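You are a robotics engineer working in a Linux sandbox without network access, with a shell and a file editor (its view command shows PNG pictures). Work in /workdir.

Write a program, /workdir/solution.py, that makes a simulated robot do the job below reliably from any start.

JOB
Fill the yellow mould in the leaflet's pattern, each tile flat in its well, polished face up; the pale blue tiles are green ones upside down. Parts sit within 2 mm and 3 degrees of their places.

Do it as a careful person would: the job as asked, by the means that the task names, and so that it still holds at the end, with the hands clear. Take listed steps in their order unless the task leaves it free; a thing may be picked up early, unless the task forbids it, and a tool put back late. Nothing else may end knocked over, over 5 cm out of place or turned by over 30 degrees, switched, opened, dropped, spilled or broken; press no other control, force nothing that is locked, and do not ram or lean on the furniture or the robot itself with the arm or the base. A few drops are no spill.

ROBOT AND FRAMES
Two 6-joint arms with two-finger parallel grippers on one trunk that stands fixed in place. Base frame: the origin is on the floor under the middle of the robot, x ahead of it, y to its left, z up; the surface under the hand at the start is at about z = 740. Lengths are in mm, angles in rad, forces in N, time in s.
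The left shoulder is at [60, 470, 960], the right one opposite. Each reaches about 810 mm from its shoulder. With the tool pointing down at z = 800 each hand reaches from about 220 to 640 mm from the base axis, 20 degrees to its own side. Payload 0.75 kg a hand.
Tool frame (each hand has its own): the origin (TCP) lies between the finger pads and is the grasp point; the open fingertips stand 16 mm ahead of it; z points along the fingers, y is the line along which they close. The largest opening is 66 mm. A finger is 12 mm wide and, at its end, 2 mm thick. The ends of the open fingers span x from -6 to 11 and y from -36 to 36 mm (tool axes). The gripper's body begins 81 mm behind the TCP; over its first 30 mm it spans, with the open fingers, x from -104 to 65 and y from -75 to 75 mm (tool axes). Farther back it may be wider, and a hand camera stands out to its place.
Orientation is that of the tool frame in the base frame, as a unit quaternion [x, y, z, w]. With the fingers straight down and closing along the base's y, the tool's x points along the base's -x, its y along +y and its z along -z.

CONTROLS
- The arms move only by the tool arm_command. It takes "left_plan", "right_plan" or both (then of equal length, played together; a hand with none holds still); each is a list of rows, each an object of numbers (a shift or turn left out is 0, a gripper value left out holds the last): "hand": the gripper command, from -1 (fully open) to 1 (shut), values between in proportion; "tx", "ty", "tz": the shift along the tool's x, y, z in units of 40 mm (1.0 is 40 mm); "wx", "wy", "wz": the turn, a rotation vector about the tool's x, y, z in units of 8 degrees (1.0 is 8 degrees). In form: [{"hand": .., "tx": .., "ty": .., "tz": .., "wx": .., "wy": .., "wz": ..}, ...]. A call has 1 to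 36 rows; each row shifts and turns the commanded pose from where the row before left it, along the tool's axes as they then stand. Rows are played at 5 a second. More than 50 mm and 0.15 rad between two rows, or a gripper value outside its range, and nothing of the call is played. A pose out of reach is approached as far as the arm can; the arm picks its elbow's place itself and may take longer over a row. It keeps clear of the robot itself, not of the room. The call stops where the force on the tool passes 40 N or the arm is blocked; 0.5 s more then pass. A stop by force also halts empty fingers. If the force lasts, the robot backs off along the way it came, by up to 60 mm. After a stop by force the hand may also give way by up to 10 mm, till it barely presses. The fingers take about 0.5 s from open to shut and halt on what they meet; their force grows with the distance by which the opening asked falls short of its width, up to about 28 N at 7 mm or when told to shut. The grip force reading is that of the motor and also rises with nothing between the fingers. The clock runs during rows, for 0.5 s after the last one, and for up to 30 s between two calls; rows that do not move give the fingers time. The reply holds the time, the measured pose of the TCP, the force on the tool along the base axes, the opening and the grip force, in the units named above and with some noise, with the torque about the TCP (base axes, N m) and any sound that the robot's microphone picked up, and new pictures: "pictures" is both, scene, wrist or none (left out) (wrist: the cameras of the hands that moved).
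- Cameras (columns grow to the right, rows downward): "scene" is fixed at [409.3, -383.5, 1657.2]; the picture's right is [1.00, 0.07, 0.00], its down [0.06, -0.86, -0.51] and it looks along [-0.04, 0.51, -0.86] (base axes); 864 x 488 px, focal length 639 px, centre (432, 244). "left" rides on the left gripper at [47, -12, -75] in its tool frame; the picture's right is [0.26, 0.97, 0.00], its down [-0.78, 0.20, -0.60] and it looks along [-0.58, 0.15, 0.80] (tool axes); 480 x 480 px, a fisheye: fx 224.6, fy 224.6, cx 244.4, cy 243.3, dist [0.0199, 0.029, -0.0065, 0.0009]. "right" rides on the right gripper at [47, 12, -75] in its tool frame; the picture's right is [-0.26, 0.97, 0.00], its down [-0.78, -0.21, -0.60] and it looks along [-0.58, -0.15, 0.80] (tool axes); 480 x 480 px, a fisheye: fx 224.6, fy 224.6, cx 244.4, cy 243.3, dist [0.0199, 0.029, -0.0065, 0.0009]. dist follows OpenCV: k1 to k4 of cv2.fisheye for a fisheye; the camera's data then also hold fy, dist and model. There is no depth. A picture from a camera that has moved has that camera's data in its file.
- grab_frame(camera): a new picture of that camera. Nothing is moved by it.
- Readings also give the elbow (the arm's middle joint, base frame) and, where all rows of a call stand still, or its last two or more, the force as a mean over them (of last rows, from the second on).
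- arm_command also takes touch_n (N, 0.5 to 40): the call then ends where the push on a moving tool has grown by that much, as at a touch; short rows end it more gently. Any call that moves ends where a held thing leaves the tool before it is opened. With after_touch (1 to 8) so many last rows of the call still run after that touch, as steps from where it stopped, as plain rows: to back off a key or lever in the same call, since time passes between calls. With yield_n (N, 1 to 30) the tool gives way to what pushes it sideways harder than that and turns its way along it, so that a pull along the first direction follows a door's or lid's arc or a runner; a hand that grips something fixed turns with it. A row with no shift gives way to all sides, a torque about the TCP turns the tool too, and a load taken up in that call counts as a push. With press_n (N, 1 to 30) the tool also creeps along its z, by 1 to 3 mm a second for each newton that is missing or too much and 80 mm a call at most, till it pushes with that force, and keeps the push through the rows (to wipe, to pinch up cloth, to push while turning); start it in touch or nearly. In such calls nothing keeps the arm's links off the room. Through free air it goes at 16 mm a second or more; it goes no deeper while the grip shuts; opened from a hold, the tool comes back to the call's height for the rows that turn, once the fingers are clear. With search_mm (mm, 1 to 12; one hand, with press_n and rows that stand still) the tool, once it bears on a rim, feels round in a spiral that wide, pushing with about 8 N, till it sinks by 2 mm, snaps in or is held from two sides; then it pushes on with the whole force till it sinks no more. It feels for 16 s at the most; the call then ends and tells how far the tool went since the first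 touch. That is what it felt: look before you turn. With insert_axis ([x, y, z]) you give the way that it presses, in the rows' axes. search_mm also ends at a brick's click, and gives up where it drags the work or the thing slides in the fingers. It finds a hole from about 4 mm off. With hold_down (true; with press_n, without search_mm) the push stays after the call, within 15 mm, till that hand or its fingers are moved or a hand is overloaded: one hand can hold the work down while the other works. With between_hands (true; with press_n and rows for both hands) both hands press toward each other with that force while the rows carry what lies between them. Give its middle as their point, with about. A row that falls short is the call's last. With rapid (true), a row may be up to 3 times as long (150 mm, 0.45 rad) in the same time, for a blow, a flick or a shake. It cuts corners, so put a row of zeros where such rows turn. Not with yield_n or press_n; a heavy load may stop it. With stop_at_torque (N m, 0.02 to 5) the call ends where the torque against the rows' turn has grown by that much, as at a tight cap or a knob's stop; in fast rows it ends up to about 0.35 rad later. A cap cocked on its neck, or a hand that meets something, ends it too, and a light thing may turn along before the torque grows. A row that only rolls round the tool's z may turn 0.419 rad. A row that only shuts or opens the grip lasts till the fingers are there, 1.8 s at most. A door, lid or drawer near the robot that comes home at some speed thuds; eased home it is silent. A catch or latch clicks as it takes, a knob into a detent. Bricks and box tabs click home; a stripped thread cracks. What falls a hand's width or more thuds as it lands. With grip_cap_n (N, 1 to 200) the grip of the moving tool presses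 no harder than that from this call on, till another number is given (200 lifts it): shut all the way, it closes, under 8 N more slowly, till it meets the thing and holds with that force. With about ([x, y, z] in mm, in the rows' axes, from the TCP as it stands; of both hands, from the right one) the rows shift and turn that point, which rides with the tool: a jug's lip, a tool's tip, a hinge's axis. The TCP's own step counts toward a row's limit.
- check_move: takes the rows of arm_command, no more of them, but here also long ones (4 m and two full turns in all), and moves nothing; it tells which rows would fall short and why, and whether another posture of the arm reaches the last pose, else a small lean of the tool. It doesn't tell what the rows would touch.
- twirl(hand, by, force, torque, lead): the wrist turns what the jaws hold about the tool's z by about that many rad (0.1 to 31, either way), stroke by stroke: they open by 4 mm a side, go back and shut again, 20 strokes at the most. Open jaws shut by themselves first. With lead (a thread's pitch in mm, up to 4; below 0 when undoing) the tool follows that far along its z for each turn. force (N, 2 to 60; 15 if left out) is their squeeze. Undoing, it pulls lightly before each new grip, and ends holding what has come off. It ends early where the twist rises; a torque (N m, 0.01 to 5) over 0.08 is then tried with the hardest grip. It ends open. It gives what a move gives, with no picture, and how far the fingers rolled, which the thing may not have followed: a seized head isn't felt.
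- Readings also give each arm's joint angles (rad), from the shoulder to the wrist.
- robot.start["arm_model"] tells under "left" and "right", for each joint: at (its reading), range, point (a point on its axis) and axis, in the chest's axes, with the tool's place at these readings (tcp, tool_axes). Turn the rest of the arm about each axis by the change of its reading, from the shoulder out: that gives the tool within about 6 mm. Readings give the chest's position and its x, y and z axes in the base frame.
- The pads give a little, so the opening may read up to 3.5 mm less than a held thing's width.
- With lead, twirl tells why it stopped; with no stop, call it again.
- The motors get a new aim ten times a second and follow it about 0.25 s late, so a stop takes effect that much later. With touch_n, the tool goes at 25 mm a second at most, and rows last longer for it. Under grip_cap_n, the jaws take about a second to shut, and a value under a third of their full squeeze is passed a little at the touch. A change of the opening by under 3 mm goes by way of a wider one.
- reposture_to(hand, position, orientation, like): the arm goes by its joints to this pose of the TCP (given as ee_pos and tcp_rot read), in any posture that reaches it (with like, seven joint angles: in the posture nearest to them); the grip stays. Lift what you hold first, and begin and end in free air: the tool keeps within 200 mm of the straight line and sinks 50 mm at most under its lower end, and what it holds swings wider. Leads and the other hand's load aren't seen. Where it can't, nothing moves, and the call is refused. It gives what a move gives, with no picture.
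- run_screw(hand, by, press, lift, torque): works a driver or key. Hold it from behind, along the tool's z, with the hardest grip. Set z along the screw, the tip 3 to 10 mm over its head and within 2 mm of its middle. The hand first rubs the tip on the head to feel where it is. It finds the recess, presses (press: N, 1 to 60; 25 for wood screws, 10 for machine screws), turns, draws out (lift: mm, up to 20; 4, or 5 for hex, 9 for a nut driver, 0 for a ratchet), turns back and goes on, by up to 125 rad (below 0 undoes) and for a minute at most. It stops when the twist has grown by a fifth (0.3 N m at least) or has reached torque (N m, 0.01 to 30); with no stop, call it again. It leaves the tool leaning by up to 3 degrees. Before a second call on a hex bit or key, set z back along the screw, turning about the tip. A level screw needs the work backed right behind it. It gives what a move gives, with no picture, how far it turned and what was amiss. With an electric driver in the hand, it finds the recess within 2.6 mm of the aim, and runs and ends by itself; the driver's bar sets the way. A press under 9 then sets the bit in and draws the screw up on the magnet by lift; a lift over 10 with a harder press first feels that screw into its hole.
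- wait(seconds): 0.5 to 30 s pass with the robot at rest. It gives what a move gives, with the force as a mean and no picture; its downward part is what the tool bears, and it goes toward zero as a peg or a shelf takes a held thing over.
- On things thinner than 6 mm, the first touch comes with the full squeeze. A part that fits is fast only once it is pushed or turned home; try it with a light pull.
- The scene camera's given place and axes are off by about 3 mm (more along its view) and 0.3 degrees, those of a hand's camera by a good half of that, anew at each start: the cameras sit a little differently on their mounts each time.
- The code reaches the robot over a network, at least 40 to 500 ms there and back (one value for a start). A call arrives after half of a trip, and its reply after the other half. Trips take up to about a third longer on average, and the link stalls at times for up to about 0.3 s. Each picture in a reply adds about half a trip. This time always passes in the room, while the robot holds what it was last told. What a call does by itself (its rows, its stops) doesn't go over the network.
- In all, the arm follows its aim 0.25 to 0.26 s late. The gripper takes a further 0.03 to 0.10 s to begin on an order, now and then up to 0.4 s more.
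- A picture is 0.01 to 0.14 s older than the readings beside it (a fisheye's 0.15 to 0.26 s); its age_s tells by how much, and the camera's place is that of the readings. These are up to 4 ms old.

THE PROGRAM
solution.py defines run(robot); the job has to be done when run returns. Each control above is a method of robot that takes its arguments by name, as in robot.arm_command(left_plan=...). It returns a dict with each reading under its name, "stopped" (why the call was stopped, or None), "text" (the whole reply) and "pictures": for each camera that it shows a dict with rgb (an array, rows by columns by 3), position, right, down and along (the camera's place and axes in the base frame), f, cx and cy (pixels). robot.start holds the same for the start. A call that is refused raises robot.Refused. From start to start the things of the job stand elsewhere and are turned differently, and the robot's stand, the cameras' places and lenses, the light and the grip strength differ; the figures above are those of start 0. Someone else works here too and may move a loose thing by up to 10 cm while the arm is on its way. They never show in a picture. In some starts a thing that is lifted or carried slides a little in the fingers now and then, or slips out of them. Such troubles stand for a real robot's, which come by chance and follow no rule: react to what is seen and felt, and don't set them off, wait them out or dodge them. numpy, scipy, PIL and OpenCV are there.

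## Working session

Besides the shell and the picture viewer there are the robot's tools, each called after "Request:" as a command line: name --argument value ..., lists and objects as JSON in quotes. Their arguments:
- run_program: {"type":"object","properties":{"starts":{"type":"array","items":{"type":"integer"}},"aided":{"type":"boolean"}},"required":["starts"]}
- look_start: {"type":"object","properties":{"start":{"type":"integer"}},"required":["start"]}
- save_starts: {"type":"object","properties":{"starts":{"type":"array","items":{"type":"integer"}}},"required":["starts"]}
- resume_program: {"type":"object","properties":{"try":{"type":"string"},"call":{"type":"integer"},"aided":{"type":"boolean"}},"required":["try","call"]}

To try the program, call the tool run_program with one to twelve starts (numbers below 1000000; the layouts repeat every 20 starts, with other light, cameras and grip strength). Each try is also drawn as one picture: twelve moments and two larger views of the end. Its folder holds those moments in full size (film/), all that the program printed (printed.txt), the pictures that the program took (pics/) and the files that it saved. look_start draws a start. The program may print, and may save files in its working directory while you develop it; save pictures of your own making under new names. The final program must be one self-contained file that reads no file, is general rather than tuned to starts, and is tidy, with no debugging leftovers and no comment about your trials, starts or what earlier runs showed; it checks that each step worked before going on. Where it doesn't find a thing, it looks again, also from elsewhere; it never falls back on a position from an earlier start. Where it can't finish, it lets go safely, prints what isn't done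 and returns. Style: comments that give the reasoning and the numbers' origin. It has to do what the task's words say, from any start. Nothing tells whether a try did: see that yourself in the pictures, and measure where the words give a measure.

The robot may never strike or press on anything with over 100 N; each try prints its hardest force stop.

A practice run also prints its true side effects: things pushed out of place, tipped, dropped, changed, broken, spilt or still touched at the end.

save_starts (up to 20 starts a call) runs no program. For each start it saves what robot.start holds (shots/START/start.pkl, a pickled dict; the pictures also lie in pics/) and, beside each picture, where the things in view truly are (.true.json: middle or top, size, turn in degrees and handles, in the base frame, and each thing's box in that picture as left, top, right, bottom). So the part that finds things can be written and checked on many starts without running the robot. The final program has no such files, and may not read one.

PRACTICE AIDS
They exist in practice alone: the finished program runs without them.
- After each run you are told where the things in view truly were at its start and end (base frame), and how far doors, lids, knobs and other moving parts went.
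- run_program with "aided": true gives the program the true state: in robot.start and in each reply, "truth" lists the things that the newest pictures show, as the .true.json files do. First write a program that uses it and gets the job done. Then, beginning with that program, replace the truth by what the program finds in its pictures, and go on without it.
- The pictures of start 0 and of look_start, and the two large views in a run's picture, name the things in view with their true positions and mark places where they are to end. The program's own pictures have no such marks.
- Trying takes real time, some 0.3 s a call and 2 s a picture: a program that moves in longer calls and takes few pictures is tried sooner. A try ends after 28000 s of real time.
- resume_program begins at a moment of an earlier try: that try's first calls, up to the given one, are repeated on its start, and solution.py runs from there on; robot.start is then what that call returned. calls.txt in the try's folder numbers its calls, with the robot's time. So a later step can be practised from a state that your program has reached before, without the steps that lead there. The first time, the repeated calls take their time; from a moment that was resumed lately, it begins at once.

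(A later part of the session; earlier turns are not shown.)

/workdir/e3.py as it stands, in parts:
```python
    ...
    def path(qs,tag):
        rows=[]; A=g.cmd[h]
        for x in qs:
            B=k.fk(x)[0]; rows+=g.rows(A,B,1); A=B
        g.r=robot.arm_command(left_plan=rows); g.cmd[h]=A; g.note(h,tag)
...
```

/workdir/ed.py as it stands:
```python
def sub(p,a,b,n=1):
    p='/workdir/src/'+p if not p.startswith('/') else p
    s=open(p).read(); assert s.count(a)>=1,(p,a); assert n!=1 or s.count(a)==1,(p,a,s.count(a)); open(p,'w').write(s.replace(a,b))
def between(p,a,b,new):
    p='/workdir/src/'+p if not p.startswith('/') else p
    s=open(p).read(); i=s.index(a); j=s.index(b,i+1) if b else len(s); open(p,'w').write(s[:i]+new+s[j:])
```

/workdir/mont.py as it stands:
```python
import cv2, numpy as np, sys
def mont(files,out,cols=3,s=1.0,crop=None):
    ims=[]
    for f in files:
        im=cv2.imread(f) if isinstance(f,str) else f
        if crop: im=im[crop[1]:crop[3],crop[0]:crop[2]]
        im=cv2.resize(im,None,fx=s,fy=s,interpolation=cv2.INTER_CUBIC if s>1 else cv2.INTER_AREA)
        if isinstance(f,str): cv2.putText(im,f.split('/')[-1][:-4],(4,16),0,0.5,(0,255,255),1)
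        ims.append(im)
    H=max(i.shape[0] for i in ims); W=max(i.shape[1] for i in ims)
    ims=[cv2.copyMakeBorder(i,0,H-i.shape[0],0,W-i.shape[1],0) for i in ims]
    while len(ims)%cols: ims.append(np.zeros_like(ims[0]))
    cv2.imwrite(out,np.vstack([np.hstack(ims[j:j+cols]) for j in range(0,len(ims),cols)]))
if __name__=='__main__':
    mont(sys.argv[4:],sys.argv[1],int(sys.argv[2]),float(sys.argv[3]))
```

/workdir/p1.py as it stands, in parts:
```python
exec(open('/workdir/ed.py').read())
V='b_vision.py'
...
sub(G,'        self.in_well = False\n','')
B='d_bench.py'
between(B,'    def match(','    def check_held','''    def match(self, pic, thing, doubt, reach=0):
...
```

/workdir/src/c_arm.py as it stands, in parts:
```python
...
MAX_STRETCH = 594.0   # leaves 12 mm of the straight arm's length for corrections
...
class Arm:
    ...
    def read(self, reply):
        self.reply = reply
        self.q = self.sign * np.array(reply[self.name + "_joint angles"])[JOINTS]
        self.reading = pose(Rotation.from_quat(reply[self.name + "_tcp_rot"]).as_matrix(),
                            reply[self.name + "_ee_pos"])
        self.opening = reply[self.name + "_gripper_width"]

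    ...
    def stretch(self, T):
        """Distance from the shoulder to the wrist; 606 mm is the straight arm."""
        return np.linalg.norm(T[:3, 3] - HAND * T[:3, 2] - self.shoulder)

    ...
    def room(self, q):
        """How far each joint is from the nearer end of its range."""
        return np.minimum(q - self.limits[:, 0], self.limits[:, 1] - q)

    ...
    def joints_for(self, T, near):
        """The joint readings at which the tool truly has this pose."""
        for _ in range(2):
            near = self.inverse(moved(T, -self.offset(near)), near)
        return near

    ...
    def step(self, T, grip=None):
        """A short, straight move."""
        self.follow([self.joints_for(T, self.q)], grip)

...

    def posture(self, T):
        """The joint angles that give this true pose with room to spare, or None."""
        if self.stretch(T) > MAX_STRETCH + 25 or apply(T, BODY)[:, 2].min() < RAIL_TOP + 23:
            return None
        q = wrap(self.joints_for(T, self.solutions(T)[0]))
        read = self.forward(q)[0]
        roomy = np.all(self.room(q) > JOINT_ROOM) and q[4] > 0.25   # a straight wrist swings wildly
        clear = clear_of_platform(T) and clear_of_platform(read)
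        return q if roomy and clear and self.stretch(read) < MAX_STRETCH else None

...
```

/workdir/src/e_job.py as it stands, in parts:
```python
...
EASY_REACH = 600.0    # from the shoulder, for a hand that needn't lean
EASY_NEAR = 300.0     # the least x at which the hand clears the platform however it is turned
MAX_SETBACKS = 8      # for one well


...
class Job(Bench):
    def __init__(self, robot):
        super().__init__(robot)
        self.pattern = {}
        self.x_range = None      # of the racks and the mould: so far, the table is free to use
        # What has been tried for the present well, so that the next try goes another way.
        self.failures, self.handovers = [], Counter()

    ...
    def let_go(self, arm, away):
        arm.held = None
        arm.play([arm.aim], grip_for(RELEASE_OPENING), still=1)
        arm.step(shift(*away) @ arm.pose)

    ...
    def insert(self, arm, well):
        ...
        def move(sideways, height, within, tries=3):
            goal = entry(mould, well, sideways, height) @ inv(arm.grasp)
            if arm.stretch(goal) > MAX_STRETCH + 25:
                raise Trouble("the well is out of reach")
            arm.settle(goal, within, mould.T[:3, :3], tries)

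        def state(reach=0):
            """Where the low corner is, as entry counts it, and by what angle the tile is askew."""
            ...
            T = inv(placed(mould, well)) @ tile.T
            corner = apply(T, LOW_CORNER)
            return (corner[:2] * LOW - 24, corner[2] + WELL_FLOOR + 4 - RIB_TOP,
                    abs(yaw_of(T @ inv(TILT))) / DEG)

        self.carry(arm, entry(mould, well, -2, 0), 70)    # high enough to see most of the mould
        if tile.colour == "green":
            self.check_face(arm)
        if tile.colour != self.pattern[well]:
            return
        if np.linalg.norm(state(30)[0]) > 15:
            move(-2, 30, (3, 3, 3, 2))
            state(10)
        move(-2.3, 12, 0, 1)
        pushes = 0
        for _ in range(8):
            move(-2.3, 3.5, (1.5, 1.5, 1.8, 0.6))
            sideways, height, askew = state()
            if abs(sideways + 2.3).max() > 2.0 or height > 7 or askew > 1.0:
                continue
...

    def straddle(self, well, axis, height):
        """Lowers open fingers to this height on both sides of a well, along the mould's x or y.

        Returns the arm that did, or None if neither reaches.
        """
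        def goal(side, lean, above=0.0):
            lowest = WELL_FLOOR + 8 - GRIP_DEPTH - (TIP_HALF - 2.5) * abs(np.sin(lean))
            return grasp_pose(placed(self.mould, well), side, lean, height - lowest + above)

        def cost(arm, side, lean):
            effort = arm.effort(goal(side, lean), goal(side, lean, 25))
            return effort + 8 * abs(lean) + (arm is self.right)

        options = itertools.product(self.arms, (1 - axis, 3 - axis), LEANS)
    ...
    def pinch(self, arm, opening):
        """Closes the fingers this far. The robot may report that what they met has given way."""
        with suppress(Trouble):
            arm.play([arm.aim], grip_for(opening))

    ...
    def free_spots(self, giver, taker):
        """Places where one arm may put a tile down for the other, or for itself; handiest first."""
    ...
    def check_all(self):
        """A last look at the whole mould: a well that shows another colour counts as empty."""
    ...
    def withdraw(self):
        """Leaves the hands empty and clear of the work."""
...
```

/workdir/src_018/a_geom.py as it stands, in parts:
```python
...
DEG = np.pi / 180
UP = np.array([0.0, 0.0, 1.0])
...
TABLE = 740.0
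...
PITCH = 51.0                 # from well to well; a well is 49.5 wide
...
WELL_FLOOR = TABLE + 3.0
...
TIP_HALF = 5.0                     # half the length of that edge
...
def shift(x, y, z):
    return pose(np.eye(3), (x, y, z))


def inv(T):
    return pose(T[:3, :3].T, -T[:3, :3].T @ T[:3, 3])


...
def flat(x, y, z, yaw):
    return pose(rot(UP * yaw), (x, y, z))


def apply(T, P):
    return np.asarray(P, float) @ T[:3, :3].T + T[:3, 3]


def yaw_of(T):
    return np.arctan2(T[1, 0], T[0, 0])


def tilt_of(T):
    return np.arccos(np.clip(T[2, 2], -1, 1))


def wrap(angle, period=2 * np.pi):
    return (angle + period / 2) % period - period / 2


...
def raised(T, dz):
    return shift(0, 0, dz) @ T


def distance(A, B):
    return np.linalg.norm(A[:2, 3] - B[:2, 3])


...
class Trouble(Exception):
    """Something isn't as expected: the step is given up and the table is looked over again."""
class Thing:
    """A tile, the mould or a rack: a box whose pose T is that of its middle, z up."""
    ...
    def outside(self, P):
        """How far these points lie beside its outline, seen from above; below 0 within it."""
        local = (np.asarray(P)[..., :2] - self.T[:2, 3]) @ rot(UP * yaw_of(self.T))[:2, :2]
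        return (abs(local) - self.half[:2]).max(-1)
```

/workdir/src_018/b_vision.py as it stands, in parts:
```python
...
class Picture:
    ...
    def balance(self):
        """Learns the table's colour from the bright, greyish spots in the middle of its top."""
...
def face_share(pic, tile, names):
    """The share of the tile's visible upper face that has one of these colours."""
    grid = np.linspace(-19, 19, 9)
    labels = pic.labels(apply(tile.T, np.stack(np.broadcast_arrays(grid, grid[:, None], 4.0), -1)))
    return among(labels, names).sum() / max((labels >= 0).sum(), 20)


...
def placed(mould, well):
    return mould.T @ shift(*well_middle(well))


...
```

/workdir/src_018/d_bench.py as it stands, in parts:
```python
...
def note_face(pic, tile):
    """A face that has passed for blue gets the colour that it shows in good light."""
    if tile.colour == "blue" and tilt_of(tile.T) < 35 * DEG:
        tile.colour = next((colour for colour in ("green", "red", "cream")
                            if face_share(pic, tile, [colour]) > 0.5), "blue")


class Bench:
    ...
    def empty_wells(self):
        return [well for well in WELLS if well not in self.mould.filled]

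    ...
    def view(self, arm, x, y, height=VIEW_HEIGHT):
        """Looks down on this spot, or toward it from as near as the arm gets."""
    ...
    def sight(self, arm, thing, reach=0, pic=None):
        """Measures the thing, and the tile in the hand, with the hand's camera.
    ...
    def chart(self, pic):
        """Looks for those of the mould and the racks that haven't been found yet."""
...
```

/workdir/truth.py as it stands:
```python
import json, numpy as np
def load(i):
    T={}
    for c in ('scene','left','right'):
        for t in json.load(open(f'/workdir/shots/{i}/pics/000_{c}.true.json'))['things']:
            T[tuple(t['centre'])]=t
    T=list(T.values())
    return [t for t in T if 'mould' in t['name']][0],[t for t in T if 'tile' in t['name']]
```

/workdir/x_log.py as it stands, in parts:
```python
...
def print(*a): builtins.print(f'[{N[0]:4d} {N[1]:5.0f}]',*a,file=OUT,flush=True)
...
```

```bash
cd /workdir && sed -n 290,560p src/e_job.py; cat x_log.py e9.py
```

```text
        self.failures, self.handovers = [], Counter()

    def shift_mould(self):
        """Slides the mould if its empty wells are too far or too near for a steady hand."""
        mould = self.mould
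        wells = np.array([placed(mould, well)[:2, 3] for well in self.empty_wells()])
        corners = mould.corners()[[0, 2, 6, 4], :2]
        rim = np.vstack([np.linspace(a, b, 12) for a, b in zip(corners, np.roll(corners, 1, 0))])

        def strain(way):      # the tile's tilt suits the left arm
            far = np.min([np.linalg.norm(wells + way - arm.shoulder[:2], axis=1)
                          + 35 * (arm is self.right) for arm in self.arms], axis=0).max()
            return max(far - EASY_REACH, 2 * (EASY_NEAR - (wells + way)[:, 0].min()), 0)

        def free(way):
            P = np.vstack([rim + share * way for share in (0.3, 0.6, 1)])
            return (all(thing.outside(P).min() > 18 for thing in self.racks + self.loose)
                    and self.x_range[0] - 17 < P[:, 0].min() and P[:, 0].max() < self.x_range[1] + 17)

        stay = np.zeros(2)
        if strain(stay) < 60:
            return
        ways = map(np.array, itertools.product(range(-150, 41, 10), range(-80, 121, 10)))
        way = min([stay, *filter(free, ways)], key=lambda way: strain(way) + 0.1 * np.hypot(*way))
        row = 0 if way[0] < 0 else 3      # drawn by its leading row, it follows straight
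        if strain(way) > strain(stay) - 20 or any((row, j) in mould.filled for j in range(4)):
            return
        before = mould.T
        if arm := self.straddle((row, 2), 1, WELL_FLOOR + 1.3):
            if distance(mould.T, before) > 40:
                raise Trouble("the mould has been moved")
            self.pinch(arm, PITCH - 2.5)      # a light grip on the ribs beside that well
            start, steps = arm.pose, int(np.hypot(*way) / 25) + 1
            for share in np.linspace(0, 1, steps + 1)[1:]:
                arm.step(shift(*share * way, 0) @ start)
            mould.T = shift(*way, 0) @ mould.T
            self.let_go(arm, 25 * UP)
            self.sight(arm, mould, 60, self.view(arm, *mould.T[:2, 3]))

    def free_spots(self, giver, taker):
        """Places where one arm may put a tile down for the other, or for itself; handiest first."""
        things = self.racks + [self.mould]
        spots = [rack.T @ shift(x, y, RAIL_TOP + 4 - rack.T[2, 3]) for rack in self.racks
                 for x, y in SLOTS]
        spots = [T for T in spots if all(distance(T, tile.T) > 55 for tile in self.loose)]
        for x, y in itertools.product(np.arange(self.x_range[0] + 40, 520, 20), range(-300, 301, 20)):
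            if all(thing.outside((x, y)) > 65 for thing in things + self.loose):
                yaw = np.arctan2(y - taker.shoulder[1], x - taker.shoulder[0])
                spots.append(flat(x, y, TABLE + 4, wrap(yaw, np.pi / 2)))

        def strain(T):
            far = [np.linalg.norm(T[:2, 3] - arm.shoulder[:2]) for arm in (taker, giver)]
            return max(far[0], far[1] - 60, 450) + 2 * max(0, EASY_NEAR - T[0, 3])

        return sorted(spots, key=strain)

    def set_down(self, arm, well, planned=None):
        """Puts the held tile where it can be taken again for this well."""
        tile = arm.held
        spots = self.free_spots(arm, self.best_arm(self.placing(well)) if well else arm)
        spot = next((T for T in [planned] * (planned is not None) + spots
                     if best_quarter(arm, T, inv(arm.grasp), 110)[0] < np.inf), None)
        if spot is None:
            raise Trouble("there is no free place for the tile")
        beside = min(self.racks + [self.mould], key=lambda thing: thing.outside(spot[:3, 3]))
        place = inv(beside.T) @ spot
        self.carry(arm, spot, 110)
        with suppress(Trouble):     # a tile that can't be measured has to be put down all the same
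            self.sight(arm, beside, 20)
        if not arm.grips:
            raise Trouble("the tile has left the fingers")
        spot = beside.T @ place
        arm.step(raised(spot, 15) @ inv(arm.grasp))
        with suppress(Trouble):     # it may touch down early
            arm.settle(raised(spot, 0.3) @ inv(arm.grasp), (3, 3, 1, 2), np.eye(3))
        self.let_go(arm, 30 * UP)
        tile.T, tile.level = spot, spot[2, 3]
        self.loose.append(tile)

    def hand_over(self, giver, well):
        """Turns the held tile over: the other hand takes it from below, across the first grip."""
        tile, taker = giver.held, self.other(giver)
        lean = LEANS[np.argmin(LEANING + np.minimum(self.placing(well)[taker], 2 * REGRIP))]
        over = turn(np.pi, 0, 0)
        facing = shift(400, 0, 910) @ turn(-giver.side * np.pi / 2, 0, 0)
        across = int(abs(giver.grasp[1, 1]) > 0.7)
        options = []
        for roll, side in itertools.product(np.arange(8) * np.pi / 4, (across, across + 2)):
            T = facing @ turn(0, 0, roll)
            G = grasp_pose(T @ over, side, lean)
            effort = giver.effort(T @ inv(giver.grasp)) + taker.effort(G, shift(0, 60 * taker.side, 0) @ G)
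            effort += 3 * G[0, 0]      # a camera that looks toward the wall sees the tile best
            options.append((effort + 2 * self.handovers[roll, side], roll, side))
        effort, roll, side = min(options)
        if effort == np.inf:
            raise Trouble("the tile can't be handed over")
        self.handovers[roll, side] += 1
        self.park(taker)
        self.parked.clear()
        giver.travel(facing @ turn(0, 0, roll) @ inv(giver.grasp), 910)
        self.look(giver)
        turned = Thing("shaded", tile.T @ over)
        turned.level = None
        taker.travel(grasp_pose(turned.T, side, lean, 110), 910, grip_for(66))
        taker.step(grasp_pose(turned.T, side, lean, 55))
        self.sight(taker, turned, 40)
        self.grip(taker, turned, side, lean)
        turned.colour = "green"    # this is checked before it goes in
        self.let_go(giver, 60 * tile.T[:3, 2])
        taker.step(shift(*60 * turned.T[:3, 2]) @ taker.pose)

    def plan(self, well):
        """The way to this well: (tile, arm, lean, where to put it down for a new grip or None).

        The tiles are shared out among all empty wells of the colour, so that each stays with a
        well that its arm reaches.
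        """
        colour = self.pattern[well]
        placings = [self.placing(w) for w in self.empty_wells() if self.pattern[w] == colour]
        tiles = [tile for tile in self.loose if LOOKS[tile.colour] == LOOKS[colour]]

        @functools.cache
        def relays(giver, taker):
            return [(T, self.efforts(giver, T), self.efforts(taker, T))
                    for T in self.free_spots(giver, taker)[:3]]

        def ways(tile, picking, placing):
            taker = self.best_arm(placing)
            for arm in self.arms:
                if tile.colour == "blue":
                    after = np.minimum(placing[self.other(arm)], 2 * REGRIP) + LEANING
                    yield picking[arm] + after.min(), arm, None
                    continue
                yield picking[arm] + placing[arm], arm, None
                for T, giving, taking in relays(arm, taker):
                    after = REGRIP + LEANING + taking + placing[taker]
                    yield picking[arm] - LEANING / 2 + giving + after.min(), arm, T

        costs, plans = np.zeros((len(tiles), len(placings))), []
        for tile, row in zip(tiles, costs):
            picking = {arm: LEANING + self.efforts(arm, tile.T, tile) for arm in self.arms}
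            best = [min(ways(tile, picking, placing), key=lambda way: way[0].min())
                    for placing in placings]
            row[:] = [min(cost.min(), 1e3) for cost, _, _ in best]
            cost, arm, spot = best[0]
            plans.append((tile, arm, LEANS[cost.argmin()], spot) if row[0] < 1e3 else None)
            if plans[-1]:
                # This well comes first. A tile that has dropped is in the way, so it goes first.
                row[0] += 25 * self.failed_near(tile.T) - 100 * (tile.level is None) - 1e4
        if not any(plans):
            raise Trouble(f"no {colour} tile can be brought to the next well")
        rows, columns = linear_sum_assignment(costs)
        return plans[rows[columns.argmin()]]

    def fill(self, well):
        """Makes the next move toward filling this well."""
        colour, spot = self.pattern[well], None
        if not any(arm.held for arm in self.arms):
            home = placed(self.mould, well)
            for tile in self.loose:
                if (tile.colour == colour and distance(tile.T, home) < 7 and not self.failed_near(home)
                        and abs(wrap(yaw_of(tile.T) - yaw_of(home), np.pi / 2)) < 8 * DEG):
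                    self.failures.append(home)
                    self.loose.remove(tile)
                    return self.seat(None, tile, well)
            self.shift_mould()
            tile, arm, lean, spot = self.plan(well)
            print(well, colour, tile.colour, spot is not None, arm.name, round(lean / DEG))
            self.pick(arm, tile, lean)
        arm = self.left if self.left.held else self.right
        if not arm.held:
            return
        if arm.held.colour == "blue":
            self.hand_over(arm, well)
        elif (arm.held.colour == colour and spot is None and grip_depth(arm) < MAX_DEPTH and
              best_quarter(arm, entry(self.mould, well, 0, 0), inv(arm.grasp), 70)[0] < np.inf):
            self.insert(arm, well)
        else:
            self.set_down(arm, well, spot)

    def back_off(self):
        for arm in self.arms:
            if not arm.grips:
                arm.held = None
            if not arm.held:
                arm.play([arm.aim], OPEN)
            if arm not in self.parked:
                arm.step(arm.pose @ shift(0, 0, -30))

    def recover(self, well, keep):
        """Looks at things afresh. A tile stays in the hand if it may, and if it can be measured."""
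        self.back_off()
        for arm in self.arms:
            if arm.held:
                with suppress(Trouble):
                    self.sight(arm, self.mould, 60, self.view(arm, *self.mould.T[:2, 3]))
                    if keep:
                        return
                if not arm.grips:
                    raise Trouble("the tile has left the fingers")
                self.set_down(arm, well)
        self.survey()

    def check_all(self):
        """A last look at the whole mould: a well that shows another colour counts as empty."""
        for well in sorted(self.mould.doubtful):
            self.seat(None, self.mould.filled[well], well)
        pic = self.sight(self.left, self.mould, 60, self.view(self.left, *self.mould.T[:2, 3]))
        for well, tile in list(self.mould.filled.items()):
            tile.T = placed(self.mould, well)
            wrong = [name for name in ("mould", "red", "green") if name != tile.colour]
            if face_share(pic, tile, wrong) > 0.5:
                del self.mould.filled[well]
                raise Trouble("a well doesn't show its tile")

    def work(self):
        self.first_map()
        xs = np.concatenate([thing.corners()[:, 0] for thing in self.racks + [self.mould]])
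        self.x_range = xs.min(), xs.max()
        self.pattern = self.read_pattern()
        moves, setbacks, unsure = Counter(), Counter(), True
        while True:
            well = next(iter(self.empty_wells()), None)
            moves[well] += 1
            try:
                if unsure:
                    self.recover(well, keep=setbacks[well] % 2 == 1)
                    unsure = False
                if well is None:
                    return self.check_all()
                if moves[well] > 4 * MAX_SETBACKS:
                    raise Trouble("the tile doesn't get to its well")
                self.fill(well)
            except (Trouble, self.robot.Refused) as trouble:
                print("trouble:", trouble)
                setbacks[well] += 1
                unsure = True
                if setbacks[well] > MAX_SETBACKS:
                    raise

    def withdraw(self):
        """Leaves the hands empty and clear of the work."""
        with suppress(Trouble, self.robot.Refused):
            self.back_off()
        for arm in sorted(self.arms, key=lambda arm: not arm.held):
            with suppress(Trouble, self.robot.Refused):
                if arm.held:
                    self.set_down(arm, None)
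            with suppress(Trouble, self.robot.Refused):
                self.park(arm)


def named(wells):
    return ", ".join(f"{4 - i}/{4 - j}" for i, j in wells) + " (row/column from the far left)"


def run(robot):
    job = Job(robot)
    try:
        job.work()
    except (Trouble, robot.Refused) as trouble:
        print(f"Not done: {trouble}. Still to fill: {named(job.empty_wells() if job.mould else WELLS)}")
    if job.mould and job.mould.doubtful:
        print(f"A tile may not lie flat in: {named(sorted(job.mould.doubtful))}")
    job.withdraw()


# ---- development log
import pickle, time, traceback, builtins
np.set_printoptions(precision=1, suppress=True, linewidth=170, floatmode='fixed')
LOG=[]; OUT=open('log.txt','w'); N=[0,0.0]
def print(*a): builtins.print(f'[{N[0]:4d} {N[1]:5.0f}]',*a,file=OUT,flush=True)
def fmt(d): return f"{d[:3]} {d[3:]/DEG}"
class Proxy:
    def __init__(s,r): s._r=r; s.start=r.start; s.Refused=r.Refused
    def __getattr__(s,k):
        def f(**kw):
            r=getattr(s._r,k)(**kw); N[0]+=1; N[1]=r.get('t',N[1])
            if r.get('stopped'): print('STOPPED',r['stopped'])
            return r
        return f
def patch(cls,name):
    def deco(g):
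        old=getattr(cls,name); setattr(cls,name,lambda *a,**k:g(old,*a,**k))
    return deco
@patch(Arm,'look')
def _(old,arm):
    pic=old(arm); pic.n=N[0]; pic.arm=arm.name
    LOG.append(dict(k='look',n=N[0],arm=arm.name,q=arm.q,reading=arm.reading,cam=pic.T,mount=arm.mount,opening=arm.opening,table=arm.table,grasp=arm.grasp if arm.held else None)); return pic
@patch(Arm,'play')
def _(old,arm,aims,*a,**k):
    q,aim=arm.q,arm.aim
    try: return old(arm,aims,*a,**k)
    finally: LOG.append(dict(k='play',n=N[0],arm=arm.name,q0=q,aim0=aim,q=arm.q,aim=arm.aim,steps=len(aims),bias=arm.bias.copy(),force=arm.reply[arm.name+'_ft_force'],opening=arm.opening,grip=arm.reply[arm.name+'_grasp_force']))
@patch(Arm,'step')
def _(old,arm,T,*a):
    p=arm.pose; want=arm.joints_for(T,arm.q); old(arm,T,*a); LOG[-1].update(want=want,goal=T,pose=arm.pose,pose0=p)
    print('      step',(T[:3,3]-p[:3,3]),'miss',fmt(difference(arm.pose,T)),'F',np.array(arm.reply[arm.name+'_ft_force']))
@patch(Bench,'match')
def _(old,self,pic,thing,doubt,reach=0,**k):
    b=thing.T; r=old(self,pic,thing,doubt,reach,**k)
    LOG.append(dict(k='match',n=getattr(pic,'n',0),cam=pic.T,table=pic.table,colour=thing.colour,before=b,after=thing.T,doubt=doubt,reach=reach,score=r,filled=list(thing.filled),
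        held=any(a.held is thing for a in self.arms),loose=[t.T for t in self.loose if t is not thing]))
    if not getattr(self,'quiet',0): print('    match',thing.colour,'held' if LOG[-1]['held'] else '',reach,f'{r:.2f}',fmt(difference(thing.T,b)))
    return r
@patch(Bench,'scan')
def _(old,self,*a):
    self.quiet=1; r=old(self,*a); self.quiet=0; print('  scan',[(t.colour[0],round(float(s),2),int(t.T[0,3]),int(t.T[1,3])) for s,t in r]); return r
@patch(Bench,'sight')
def _(old,self,arm,thing,*a):
    r=old(self,arm,thing,*a)
    if arm.held and thing is self.mould and getattr(self,'cur',None):
        T=inv(placed(thing,self.cur))@arm.held.T; c=apply(T,LOW_CORNER)
        print('   state',c[:2]*LOW-24,f'h {c[2]+WELL_FLOOR+4-RIB_TOP:.1f}',rotvec((T@inv(TILT))[:3,:3])/DEG,f'depth {grip_depth(arm):.1f}')
    return r
for _n in ('pick','insert','set_down','hand_over','let_go','survey','recover','grip','straddle','check_all','withdraw'):
    def _f(old,self,*a,_n=_n,**k):
        print(' ',_n)
        if _n=='insert': self.cur=a[1]
        if _n=='set_down': self.cur=None
        r=old(self,*a,**k)
        if _n=='survey': print('  loose',len(self.loose),[(t.colour[0],int(t.T[0,3]),int(t.T[1,3]),t.level) for t in self.loose])
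        if _n=='grip': print('  gripped',a[0].opening,f'depth {grip_depth(a[0]):.1f}')
        return r
    patch(Job,_n)(_f)
@patch(Bench,'check_held')
def _(old,self,arm,pic):
    b=arm.pose@arm.grasp; t=arm.held
    LOG.append(dict(k='match',n=pic.n,cam=pic.T,table=pic.table,colour=t.colour,before=b,after=b,doubt=doubts(.1,.1,.1,.1),reach=0,score=0,filled=[],held=True,loose=[])); e=LOG[-1]
    old(self,arm,pic); e['after']=t.T
@patch(Job,'stands_out')
def _(old,self,arm,well):
    r=old(self,arm,well); print('  misfit',r.astype(int),SIDES[0]); tile=self.mould.filled[well]; LOG.append(dict(k='misfit',n=N[0],well=well,off=r,colour=tile.colour,T=tile.T,mould=self.mould.T)); return r
SIDES=['']
_sip=sides_in_place
def sides_in_place(*a):
    s=_sip(*a); SIDES[0]=''.join('.' if np.isnan(x) else str(int(x)) for x in s); return s
@patch(Arm,'restart')
def _(old,arm):
    if arm.aim is not None: print('  restart',arm.short_of(arm.aim[:6]-arm.droop(arm.q))*[1,1,1,1e3,1e3,1e3])
    old(arm)
@patch(Job,'shift_mould')
def _(old,self):
    T=self.mould.T; old(self)
    if distance(T,self.mould.T)>1: print('  drawn',fmt(difference(self.mould.T,T)))
class Enough(Exception): pass
_run=run
def run(robot):
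    try: _run(Proxy(robot))
    except Enough: pass
    except Exception: print(traceback.format_exc()); builtins.print('CRASH',traceback.format_exc()[-300:])
    finally: pickle.dump(LOG,open('log.pkl','wb'))


@patch(Job,'recover')
def _(old,self,*a,**k):
    self.rec=getattr(self,'rec',0)+1
    if self.rec>12: raise Enough
    return old(self,*a,**k)
```

View /workdir/v/a.png

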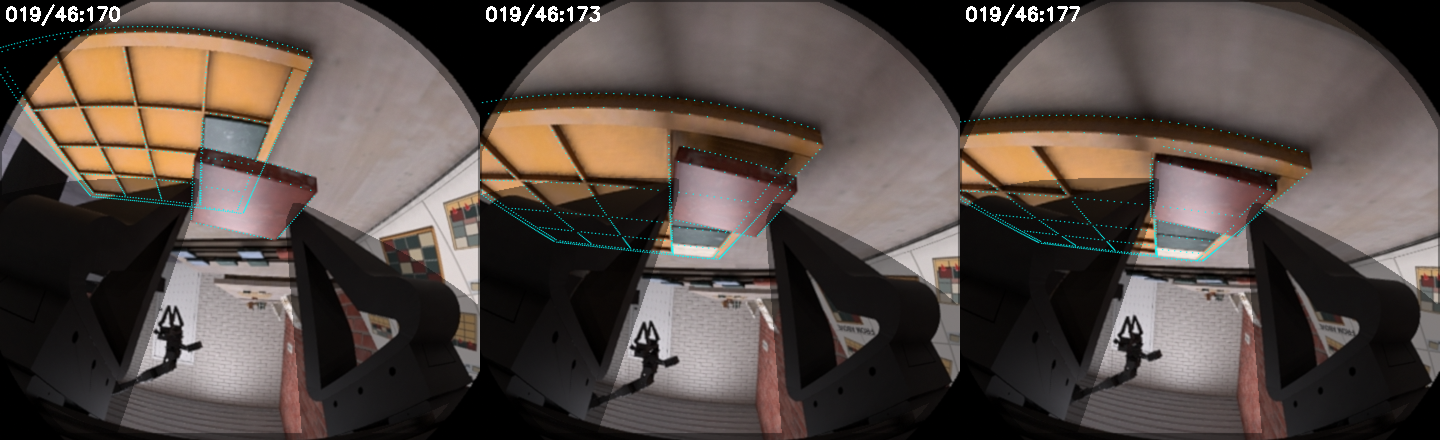

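```bash
cd /workdir && cat t57.py; ls runs | tail -15; ls runs/019_start45*; grep -H drawn runs/01[789]*/log.txt
```

```text
# dry check of shift_mould planning
exec(open('/workdir/dev.py').read())
class R: pass
class Stop(Exception): pass
for i in range(20):
    r=R(); r.start=start(i); j=Job(r)
    pic=Picture(r.start['pictures']['scene']); pic.balance(); j.chart(pic)
    m,_=load(i); j.mould=Thing('mould',flat(*m['centre'],wrap(m['yaw']*DEG,np.pi/2)))
    xs=np.concatenate([t.corners()[:,0] for t in j.racks+[j.mould]]); j.x_range=xs.min(),xs.max()
    def st(well,axis,h):
        f=sys._getframe(1); print(i,len(j.racks),well,f.f_locals['way'],round(f.f_locals['strain'](np.zeros(2))),round(f.f_locals['strain'](f.f_locals['way'])))
    j.straddle=st; j.shift_mould()
018_start32
018_start34
018_start35
018_start36
018_start39
019_start25
019_start29
019_start40
019_start41
019_start42
019_start43
019_start45
019_start46
019_start47
019_start51
calls.txt
film
film.png
log.pkl
log.txt
pics
printed.txt
solution.py
runs/017_start1/log.txt:[  38    66]   drawn [-58.1  51.7   0.0] [0.0 0.0 0.4]
runs/017_start11/log.txt:[  29    50]   drawn [41.2 -0.7  0.0] [0.0 0.0 0.3]
runs/017_start18/log.txt:[  35    56]   drawn [ 33.2 -10.1   0.0] [0.0 0.0 0.9]
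runs/018_start23/log.txt:[  31    58]   drawn [-60.5  20.8   0.0] [ 0.0  0.0 -0.1]
runs/018_start26/log.txt:[  55   107]   drawn [-59.9  78.6   0.0] [ 0.0  0.0 -0.2]
runs/019_start25/log.txt:[  61   113]   drawn [-121.2   31.3    0.0] [ 0.0  0.0 -0.3]
runs/019_start41/log.txt:[  30    54]   drawn [-68.1  32.9   0.0] [0.0 0.0 0.2]
runs/019_start45/log.txt:[  62    99]   drawn [-149.0  -10.2    0.0] [0.0 0.0 0.2]
runs/019_start46/log.txt:[  56   112]   drawn [-59.4  68.1   0.0] [ 0.0  0.0 -0.6]
runs/019_start51/log.txt:[  27    47]   drawn [38.4  0.4  0.0] [0.0 0.0 0.6]
```

View /workdir/runs/019_start45/film.png

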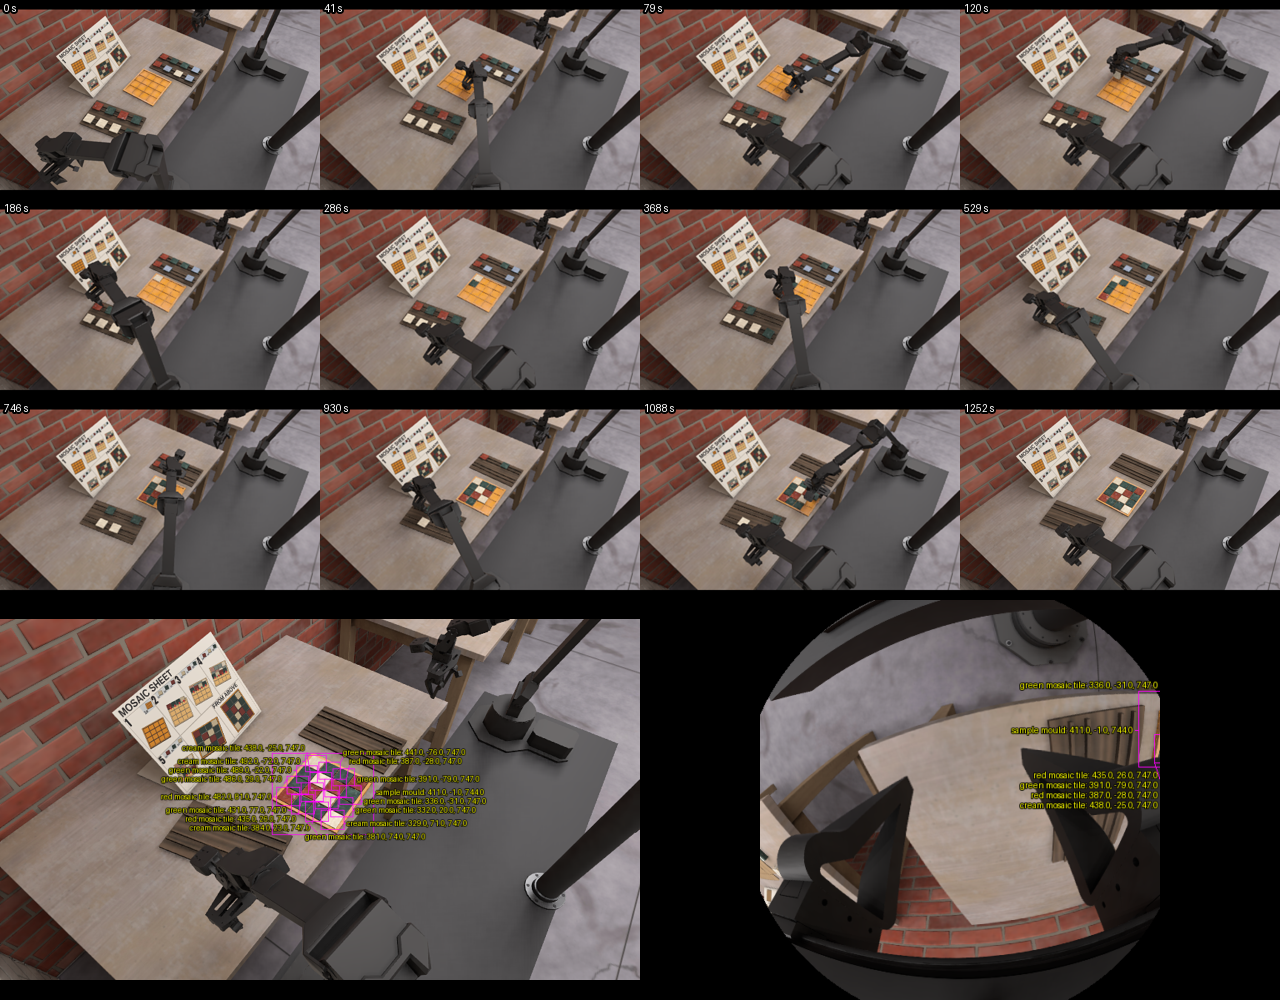

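```bash
cd /workdir && cat runs/019_start45/printed.txt; ls runs/019_start45/film; cat dev.py; OMP_NUM_THREADS=1 timeout 500 python3 t57.py
```

```text
00_0s.png
01_41s.png
02_79s.png
03_120s.png
04_186s.png
05_286s.png
06_368s.png
07_529s.png
08_746s.png
09_930s.png
10_1088s.png
11_1252s.png
import pickle, json, glob, sys, time
for f in sorted(glob.glob('/workdir/src/[a-y]_*.py')): exec(compile(open(f).read(),f,'exec'))
np.set_printoptions(precision=2, suppress=True, linewidth=170)
from mont import mont
from truth import load
def start(i): return pickle.load(open(f'/workdir/shots/{i}/start.pkl','rb'))
def loadpic(f):
    d=json.load(open(f[:-4]+'.json')); d['rgb']=cv2.imread(f)[...,::-1].copy(); return Picture(d)

def overlay(pic,things,s=2,tiles=()):
    im=pic.rgb[...,::-1]*(0.6+0.4*pic.usable[...,None]); im=cv2.resize(im.astype(np.uint8),None,fx=s,fy=s,interpolation=cv2.INTER_CUBIC)
    for t in things:
        r=outline(t,apply(inv(t.T),pic.T[:3,3])); P=apply(t.T,r[:,:3]); k=~hidden(P,pic.T[:3,3],[x for x in tiles if x is not t])
        for u in pic.pixels(P[k]): cv2.circle(im,tuple(int(((a+.5)*s-.5)*16) for a in u),10,(255,255,0),-1,cv2.LINE_AA,4)
    return im
def logpic(e,s=0):
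    p=Picture(start(s)['pictures'][e['arm']]); p.rgb=e['rgb'].astype(np.float32); p.T=e['cam']; p.table=e['table']; p.hide_gripper(e['mount'],e['opening']); return p
def crop(pic,thing,z=4,r=85,things=None,gain=1.0,tiles=()):
    u=pic.pixels(thing.T[:3,3]); im=overlay(pic,things if things is not None else [thing],z,tiles)
    im=cv2.copyMakeBorder(im,r*z,r*z,r*z,r*z,0); x,y=(np.clip(u,0,479)*z).astype(int)
    return np.clip(im[y:y+2*r*z,x:x+2*r*z]*float(gain),0,255).astype(np.uint8)
1 2 (0, 2) [-60  50] 75 0
3 2 (0, 2) [-60  10] 91 35
5 2 (0, 2) [-130  -20] 131 21
6 2 (0, 2) [-50  80] 110 20
11 2 (3, 2) [40  0] 105 25
18 1 (3, 2) [40  0] 93 13
```

```bash
cd /workdir && cp -r src src_019 && cat ed.py && cat > /tmp/edit1.py <<'EOF'
exec(open('/workdir/ed.py').read())
sub('d_bench.py','''    """A face that has passed for blue gets the colour that it shows in good light."""
    if tile.colour == "blue" and tilt_of(tile.T) < 35 * DEG:
        tile.colour = next((colour for colour in ("green", "red", "cream")
                            if face_share(pic, tile, [colour]) > 0.5), "blue")
''','''    """A pale face may be the lamp's glare: it gets the colour that it shows in good light."""
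    if tile.colour in ("blue", "cream") and tilt_of(tile.T) < 35 * DEG:
        tile.colour = next((colour for colour in ("green", "red", "cream")
                            if face_share(pic, tile, [colour]) > 0.5), tile.colour)
''')
sub('c_arm.py','''    def posture(self, T):
''','''    def reaches(self, T):
        """Whether the arm gets from where it is to this near pose, if only just."""
        return self.stretch(T) < MAX_STRETCH + 25 and self.room(self.joints_for(T, self.q)).min() > 0

    def posture(self, T):
''')
sub('e_job.py','''            if arm.stretch(goal) > MAX_STRETCH + 25:
''','''            if not arm.reaches(goal):
''')
sub('e_job.py','''        if tile.colour != self.pattern[well]:
            return
        if np.linalg.norm(state(30)[0]) > 15:
''','''        off = np.linalg.norm(state(30)[0])
        if tile.colour != self.pattern[well]:
            return
        if off > 15:
''')
sub('e_job.py','''    def straddle(self, well, axis, height):
        """Lowers open fingers to this height on both sides of a well, along the mould's x or y.

        Returns the arm that did, or None if neither reaches.
        """
''','''    def straddle(self, well, axis, height, way=(0, 0)):
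        """Lowers open fingers to this height on both sides of a well, along the mould's x or y.

        Returns the arm that did, or None if neither gets there and on along the way.
        """
''')
sub('e_job.py','''            effort = arm.effort(goal(side, lean), goal(side, lean, 25))
''','''            G = goal(side, lean)
            effort = arm.effort(G, raised(G, 25), shift(*way, 0) @ G)
''')
between('e_job.py','    def shift_mould(self):','    def free_spots(self','''    def may_slide(self, way, gap):
        """Whether the mould can go this way and keep this gap to what lies around it."""
        corners = self.mould.corners()[[0, 2, 6, 4], :2]
        rim = np.vstack([np.linspace(a, b, 12) for a, b in zip(corners, np.roll(corners, 1, 0))])
        P = np.vstack([rim + share * way for share in (0.3, 0.6, 1)])
        return all(thing.outside(P).min() > gap for thing in self.racks + self.loose)

    def slide(self, arm, way):
        """Moves the hand along the table in short steps, each of which corrects its height."""
        start, steps = arm.pose, int(np.hypot(*way) / 25) + 1
        for share in np.linspace(0, 1, steps + 1)[1:]:
            arm.step(shift(*share * way, 0) @ start)

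    def shift_mould(self):
        """Slides the mould if its empty wells are too far or too near for a steady hand."""
        mould, before = self.mould, self.mould.T
        wells = np.array([placed(mould, well)[:2, 3] for well in self.empty_wells()])

        def strain(way):      # the tile's tilt suits the left arm
            far = np.min([np.linalg.norm(wells + way - arm.shoulder[:2], axis=1)
                          + 35 * (arm is self.right) for arm in self.arms], axis=0).max()
            return max(far - EASY_REACH, 2 * (EASY_NEAR - (wells + way)[:, 0].min()), 0)

        def free(way):
            x = mould.corners()[:, 0] + way[0]
            on_table = self.x_range[0] - 5 < x.min() and x.max() < self.x_range[1] + 17
            return on_table and self.may_slide(way, 18)

        stay = np.zeros(2)
        if strain(stay) < 60:
            return
        ways = map(np.array, itertools.product(range(-150, 41, 10), range(-80, 121, 10)))
        way = min([stay, *filter(free, ways)], key=lambda way: strain(way) + 0.1 * np.hypot(*way))
        row = 0 if way[0] < 0 else 3      # drawn by its leading row, it follows straight
        if strain(way) > strain(stay) - 20 or any((row, j) in mould.filled for j in range(4)):
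            return
        if arm := self.straddle((row, 2), 1, WELL_FLOOR + 1.3):
            if distance(mould.T, before) > 40:
                raise Trouble("the mould has been moved")
            if self.home is None:
                self.home = mould.T
            self.pinch(arm, PITCH - 2.5)      # a light grip on the ribs beside that well
            self.slide(arm, way)
            mould.T = shift(*way, 0) @ mould.T
            self.let_go(arm, 25 * UP)
            self.sight(arm, mould, 60, self.view(arm, *mould.T[:2, 3]))

    def astray(self):
        """How far the mould lies from where it was before the robot slid it."""
        return 0 if self.home is None else distance(self.mould.T, self.home)

    def push_home(self):
        """Pushes the full mould toward its old place, with both open fingers against its rim.

        The push aims through the mould's middle, so it doesn't turn it; and within 27 degrees of
        square to the rim, so the fingers don't slip along it. Returns whether there was a way.
        """
        mould, before = self.mould, self.mould.T
        rest = apply(inv(before), self.home[:3, 3])[:2]
        for axis in np.argsort(-abs(rest)):
            length = abs(rest[axis])
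            heading = np.clip(rest / max(length, 1), *np.outer((-1, 1), 0.5 + 0.5 * np.eye(2)[axis]))
            ahead, spot = before[:2, :2] @ heading, -heading * (mould.half[0] + RUN_UP + TIP_HALF)
            tips = apply(before, [(*spot + y * np.eye(2)[1 - axis], 0) for y in (-35, 35)])
            if (length < 15 or not self.may_slide(length * ahead, 6)
                    or any(thing.outside(tips).min() < 15 for thing in self.racks + self.loose)):
                continue
            way = (RUN_UP + length) * ahead
            if arm := self.straddle(spot / PITCH + 1.5, 1 - axis, TABLE + 2.5, way):
                if distance(mould.T, before) > 30:
                    raise Trouble("the mould has been moved")
                self.slide(arm, way)
                mould.T = shift(*length * ahead, 0) @ mould.T
                self.slide(arm, -RUN_UP * ahead)      # rising against the rim would lift it
                self.sight(arm, mould, 60, self.view(arm, *mould.T[:2, 3]))
                return True
        return False

''')
sub('e_job.py','''MAX_SETBACKS = 8      # for one well
''','''RUN_UP = 8.0          # between the fingers and the mould's rim as they go down to push it
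MAX_SETBACKS = 8      # for one well
''')
sub('e_job.py','''        # What has been tried for the present''','''        self.home = None         # where the mould lay before the robot slid it
        # What has been tried for the present''')
sub('e_job.py','''    def work(self):
''','''    def finish(self):
        self.check_all()
        for _ in range(4):
            if self.astray() < 30 or not self.push_home():     # 50 mm would count as out of place
                break

    def work(self):
''')
sub('e_job.py','return self.check_all()','return self.finish()')
sub('e_job.py','''    job.withdraw()
''','''    if job.astray() > 45:
        print(f"The mould is left {job.astray():.0f} mm from its place.")
    job.withdraw()
''')
EOF
python3 /tmp/edit1.py && grep -n "def free_spots" -B3 src/e_job.py
cat > t72.py <<'EOF'
# dry check of shift + push home
exec(open('/workdir/dev.py').read())
class R: pass
for i in (1,3,5,6,11,18):
    r=R(); r.start=start(i); j=Job(r)
    pic=Picture(r.start['pictures']['scene']); pic.balance(); j.chart(pic)
    m,_=load(i); j.mould=Thing('mould',flat(*m['centre'],wrap(m['yaw']*DEG,np.pi/2)))
    xs=np.concatenate([t.corners()[:,0] for t in j.racks+[j.mould]]); j.x_range=xs.min(),xs.max()
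    print(i,'mould',j.mould.T[:2,3],round(yaw_of(j.mould.T)/DEG),'racks',[(t.T[:2,3],round(yaw_of(t.T)/DEG)) for t in j.racks],np.array(j.x_range))
    class Got(Exception): pass
    def go(arm,T,g=None):
        f=sys._getframe(1); raise Got(arm,f.f_locals['side'],round(f.f_locals['lean']/DEG),T[:3,3],f.f_locals['cost'](arm,f.f_locals['side'],f.f_locals['lean']))
    j.go=go
    def st(*a):
        try: Job.straddle(j,*a); print('   no straddle',a)
        except Got as g: print('   straddle',a,g.args[0].name,g.args[1:]); return g.args[0]
    j.straddle=st; j.pinch=j.let_go=j.sight=j.view=lambda *a:None
    j.slide=lambda arm,way: print('      slide',way)
    j.shift_mould(); print('  astray',round(j.astray()))
    j.check_all=lambda:None; j.finish(); print('  astray',round(j.astray()))
EOF
OMP_NUM_THREADS=1 python3 t72.py
```

```text
def sub(p,a,b,n=1):
    p='/workdir/src/'+p if not p.startswith('/') else p
    s=open(p).read(); assert s.count(a)>=1,(p,a); assert n!=1 or s.count(a)==1,(p,a,s.count(a)); open(p,'w').write(s.replace(a,b))
def between(p,a,b,new):
    p='/workdir/src/'+p if not p.startswith('/') else p
    s=open(p).read(); i=s.index(a); j=s.index(b,i+1) if b else len(s); open(p,'w').write(s[:i]+new+s[j:])
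371-                return True
372-        return False
373-
374:    def free_spots(self, giver, taker):
1 mould [488.  98.] 8 racks [(array([425.59, 399.24]), -6), (array([ 472.08, -152.61]), 1)] [256.89 634.8 ]
   straddle ((0, 2), 1, 744.3) left (0, 0, array([411.96, 113.06, 830.9 ]), np.float64(0.931612363528358))
      slide [-60  50]
  astray 78
   straddle (array([0.29, 3.91]), np.int64(0), 742.5, array([ 41.78, -60.64])) left (np.int64(3), 0, array([350.44, 257.98, 829.1 ]), np.float64(0.8010765485244278))
      slide [ 41.78 -60.64]
      slide [-5.07  7.37]
  astray 24
3 mould [547. 121.] 44 racks [(array([ 511.62, -197.24]), 6), (array([544.72, 395.5 ]), -2)] [342.54 709.11]
   straddle ((0, 2), 1, 744.3) left (0, 0, array([476.63,  88.49, 830.9 ]), np.float64(1.5091129082360601))
      slide [-50  10]
  astray 51
   straddle (array([0.29, 3.91]), np.int64(0), 742.5, array([ 52.64, -18.57])) left (np.int64(3), 0, array([369.61, 174.38, 829.1 ]), np.float64(0.08867553904135006))
      slide [ 52.64 -18.57]
      slide [-8.43  2.98]
  astray 8
5 mould [522.  -9.] 3 racks [(array([520.6, 298.1]), 13), (array([ 458.51, -241.76]), 3)] [293.17 696.82]
   straddle ((0, 2), 1, 744.3) left (0, -10, array([444.64,  12.48, 832.09]), np.float64(3.032530821392335))
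      slide [-110  -20]
  astray 112
   straddle (array([-0.91,  1.19]), np.int64(1), 742.5, array([117.94,  21.44])) right (np.int64(0), 0, array([293.29, -51.01, 829.1 ]), np.float64(2.010780229495751))
      slide [117.94  21.44]
      slide [-7.94 -1.44]
  astray 0
6 mould [540.  97.] -14 racks [(array([536.16, 401.48]), -7), (array([ 538.  , -183.16]), 10)] [365.09 710.91]
   straddle ((0, 2), 1, 744.3) left (0, 0, array([475.14, 139.45, 830.9 ]), np.float64(0.4280906230751116))
      slide [-40  80]
  astray 89
   straddle (array([-0.91,  2.71]), np.int64(1), 742.5, array([ 56.2 , -48.11])) left (np.int64(0), 0, array([398.73, 265.63, 829.1 ]), np.float64(0.3244643555434479))
      slide [ 56.2  -48.11]
      slide [-6.79  5.82]
   straddle (array([1.5 , 3.91]), np.int64(0), 742.5, array([-11.34, -45.47])) left (np.int64(3), 0, array([578.36, 250.85, 829.1 ]), np.float64(1.4916191922772404))
      slide [-11.34 -45.47]
      slide [1.94 7.76]
  astray 0
11 mould [334. 215.] -8 racks [(array([406.  , 454.88]), -3), (array([439.14, -47.27]), -6)] [209.76 607.94]
   straddle ((3, 2), 1, 744.3) left (0, 0, array([416.57, 229.15, 830.9 ]), np.float64(0.45437913515474104))
      slide [40  0]
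  astray 40
   straddle (array([3.91, 1.84]), np.int64(1), 742.5, array([-48.08,  -0.  ])) left (np.int64(0), 0, array([501.48, 214.54, 829.1 ]), np.float64(0.436249578995096))
      slide [-48.08  -0.  ]
      slide [8.08 0.  ]
  astray 0
18 mould [346. 148.] -14 racks [(array([ 358.16, -124.98]), 4)] [191.49 524.83]
   straddle ((3, 2), 1, 744.3) left (0, 0, array([429.6 , 153.44, 830.9 ]), np.float64(0.4636447311088654))
      slide [40  0]
  astray 40
   straddle (array([3.91, 2.1 ]), np.int64(1), 742.5, array([-48.24,   0.  ])) left (np.int64(0), 0, array([515.97, 147.2 , 829.1 ]), np.float64(0.4250813297976115))
      slide [-48.24   0.  ]
      slide [ 8.24 -0.  ]
  astray 0
```

```bash
cd /workdir && diff -rq src src_019; cat truth.py; for i in 3 0 6; do grep -o '"name": "[^"]*mould[^}]*}' shots/$i/pics/*scene*.true.json | head -2; done; ls shots/3 shots/3/pics; python3 - <<'EOF'
import sys; sys.path.insert(0,'/workdir')
from truth import load
print([round(load(i)[0]['yaw']) for i in range(20)])
EOF
```

```text
Files src/c_arm.py and src_019/c_arm.py differ
Files src/d_bench.py and src_019/d_bench.py differ
Files src/e_job.py and src_019/e_job.py differ
import json, numpy as np
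def load(i):
    T={}
    for c in ('scene','left','right'):
        for t in json.load(open(f'/workdir/shots/{i}/pics/000_{c}.true.json'))['things']:
            T[tuple(t['centre'])]=t
    T=list(T.values())
    return [t for t in T if 'mould' in t['name']][0],[t for t in T if 'tile' in t['name']]
"name": "sample mould", "centre": [547.0, 121.0, 744.0], "size": [220.0, 220.0, 8.0], "yaw": 44.0, "tilt": 0, "foot_top_z": [740.0, 748.0], "box": [380, 142, 545, 270]}
"name": "sample mould", "centre": [412.0, 215.0, 744.0], "size": [220.0, 220.0, 8.0], "yaw": 7.0, "tilt": 0, "foot_top_z": [740.0, 748.0], "box": [393, 162, 532, 280]}
"name": "sample mould", "centre": [540.0, 97.0, 744.0], "size": [220.0, 220.0, 8.0], "yaw": -104.0, "tilt": 0, "foot_top_z": [740.0, 748.0], "box": [352, 196, 487, 310]}
shots/3:
pics
start.pkl

shots/3/pics:
000_left.json
000_left.png
000_left.true.json
000_right.json
000_right.png
000_right.true.json
000_scene.json
000_scene.png
000_scene.true.json
[7, 98, -7, 44, 86, 93, -104, 178, 164, -173, -52, -8, 3, 25, 178, -86, -98, -87, -104, -84]
```

Request:
look_start --start 3

```text
t: 0.0
left_ee_pos: [338.3, 102.3, 1016.4]
left_tcp_rot: [0.002, 1.0, 0.01, -0.007]
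left_ft_force: [-0.1, -0.6, 0.2]
left_moment: [0.05, 0.01, -0.05]
left_gripper_width: 66.0
left_grasp_force: 0.0
left_joint angles: [0.923, 0.377, 0.0, 1.197, 0.0, 1.59, 0.92]
left_elbow: [160.1, 338.4, 1219.2]
right_ee_pos: [346.7, -232.4, 1032.6]
right_tcp_rot: [0.0, 1.0, -0.005, -0.008]
right_ft_force: [0.3, -0.2, 0.7]
right_moment: [0.0, 0.01, -0.04]
right_gripper_width: 66.1
right_grasp_force: 0.0
right_joint angles: [0.691, 0.059, 0.0, 1.59, 0.002, 1.511, 0.689]
right_elbow: [118.7, -421.4, 1255.4]
chest position: [-0.1, -0.1, 960.0]
chest axes: [[1.0, -0.0002, 0.0], [0.0002, 1.0, 0.0], [0.0, 0.0, 1.0]]
pictures: runs/020_start3/pics/000_scene.png, runs/020_start3/pics/000_right.png, runs/020_start3/pics/000_left.png
```

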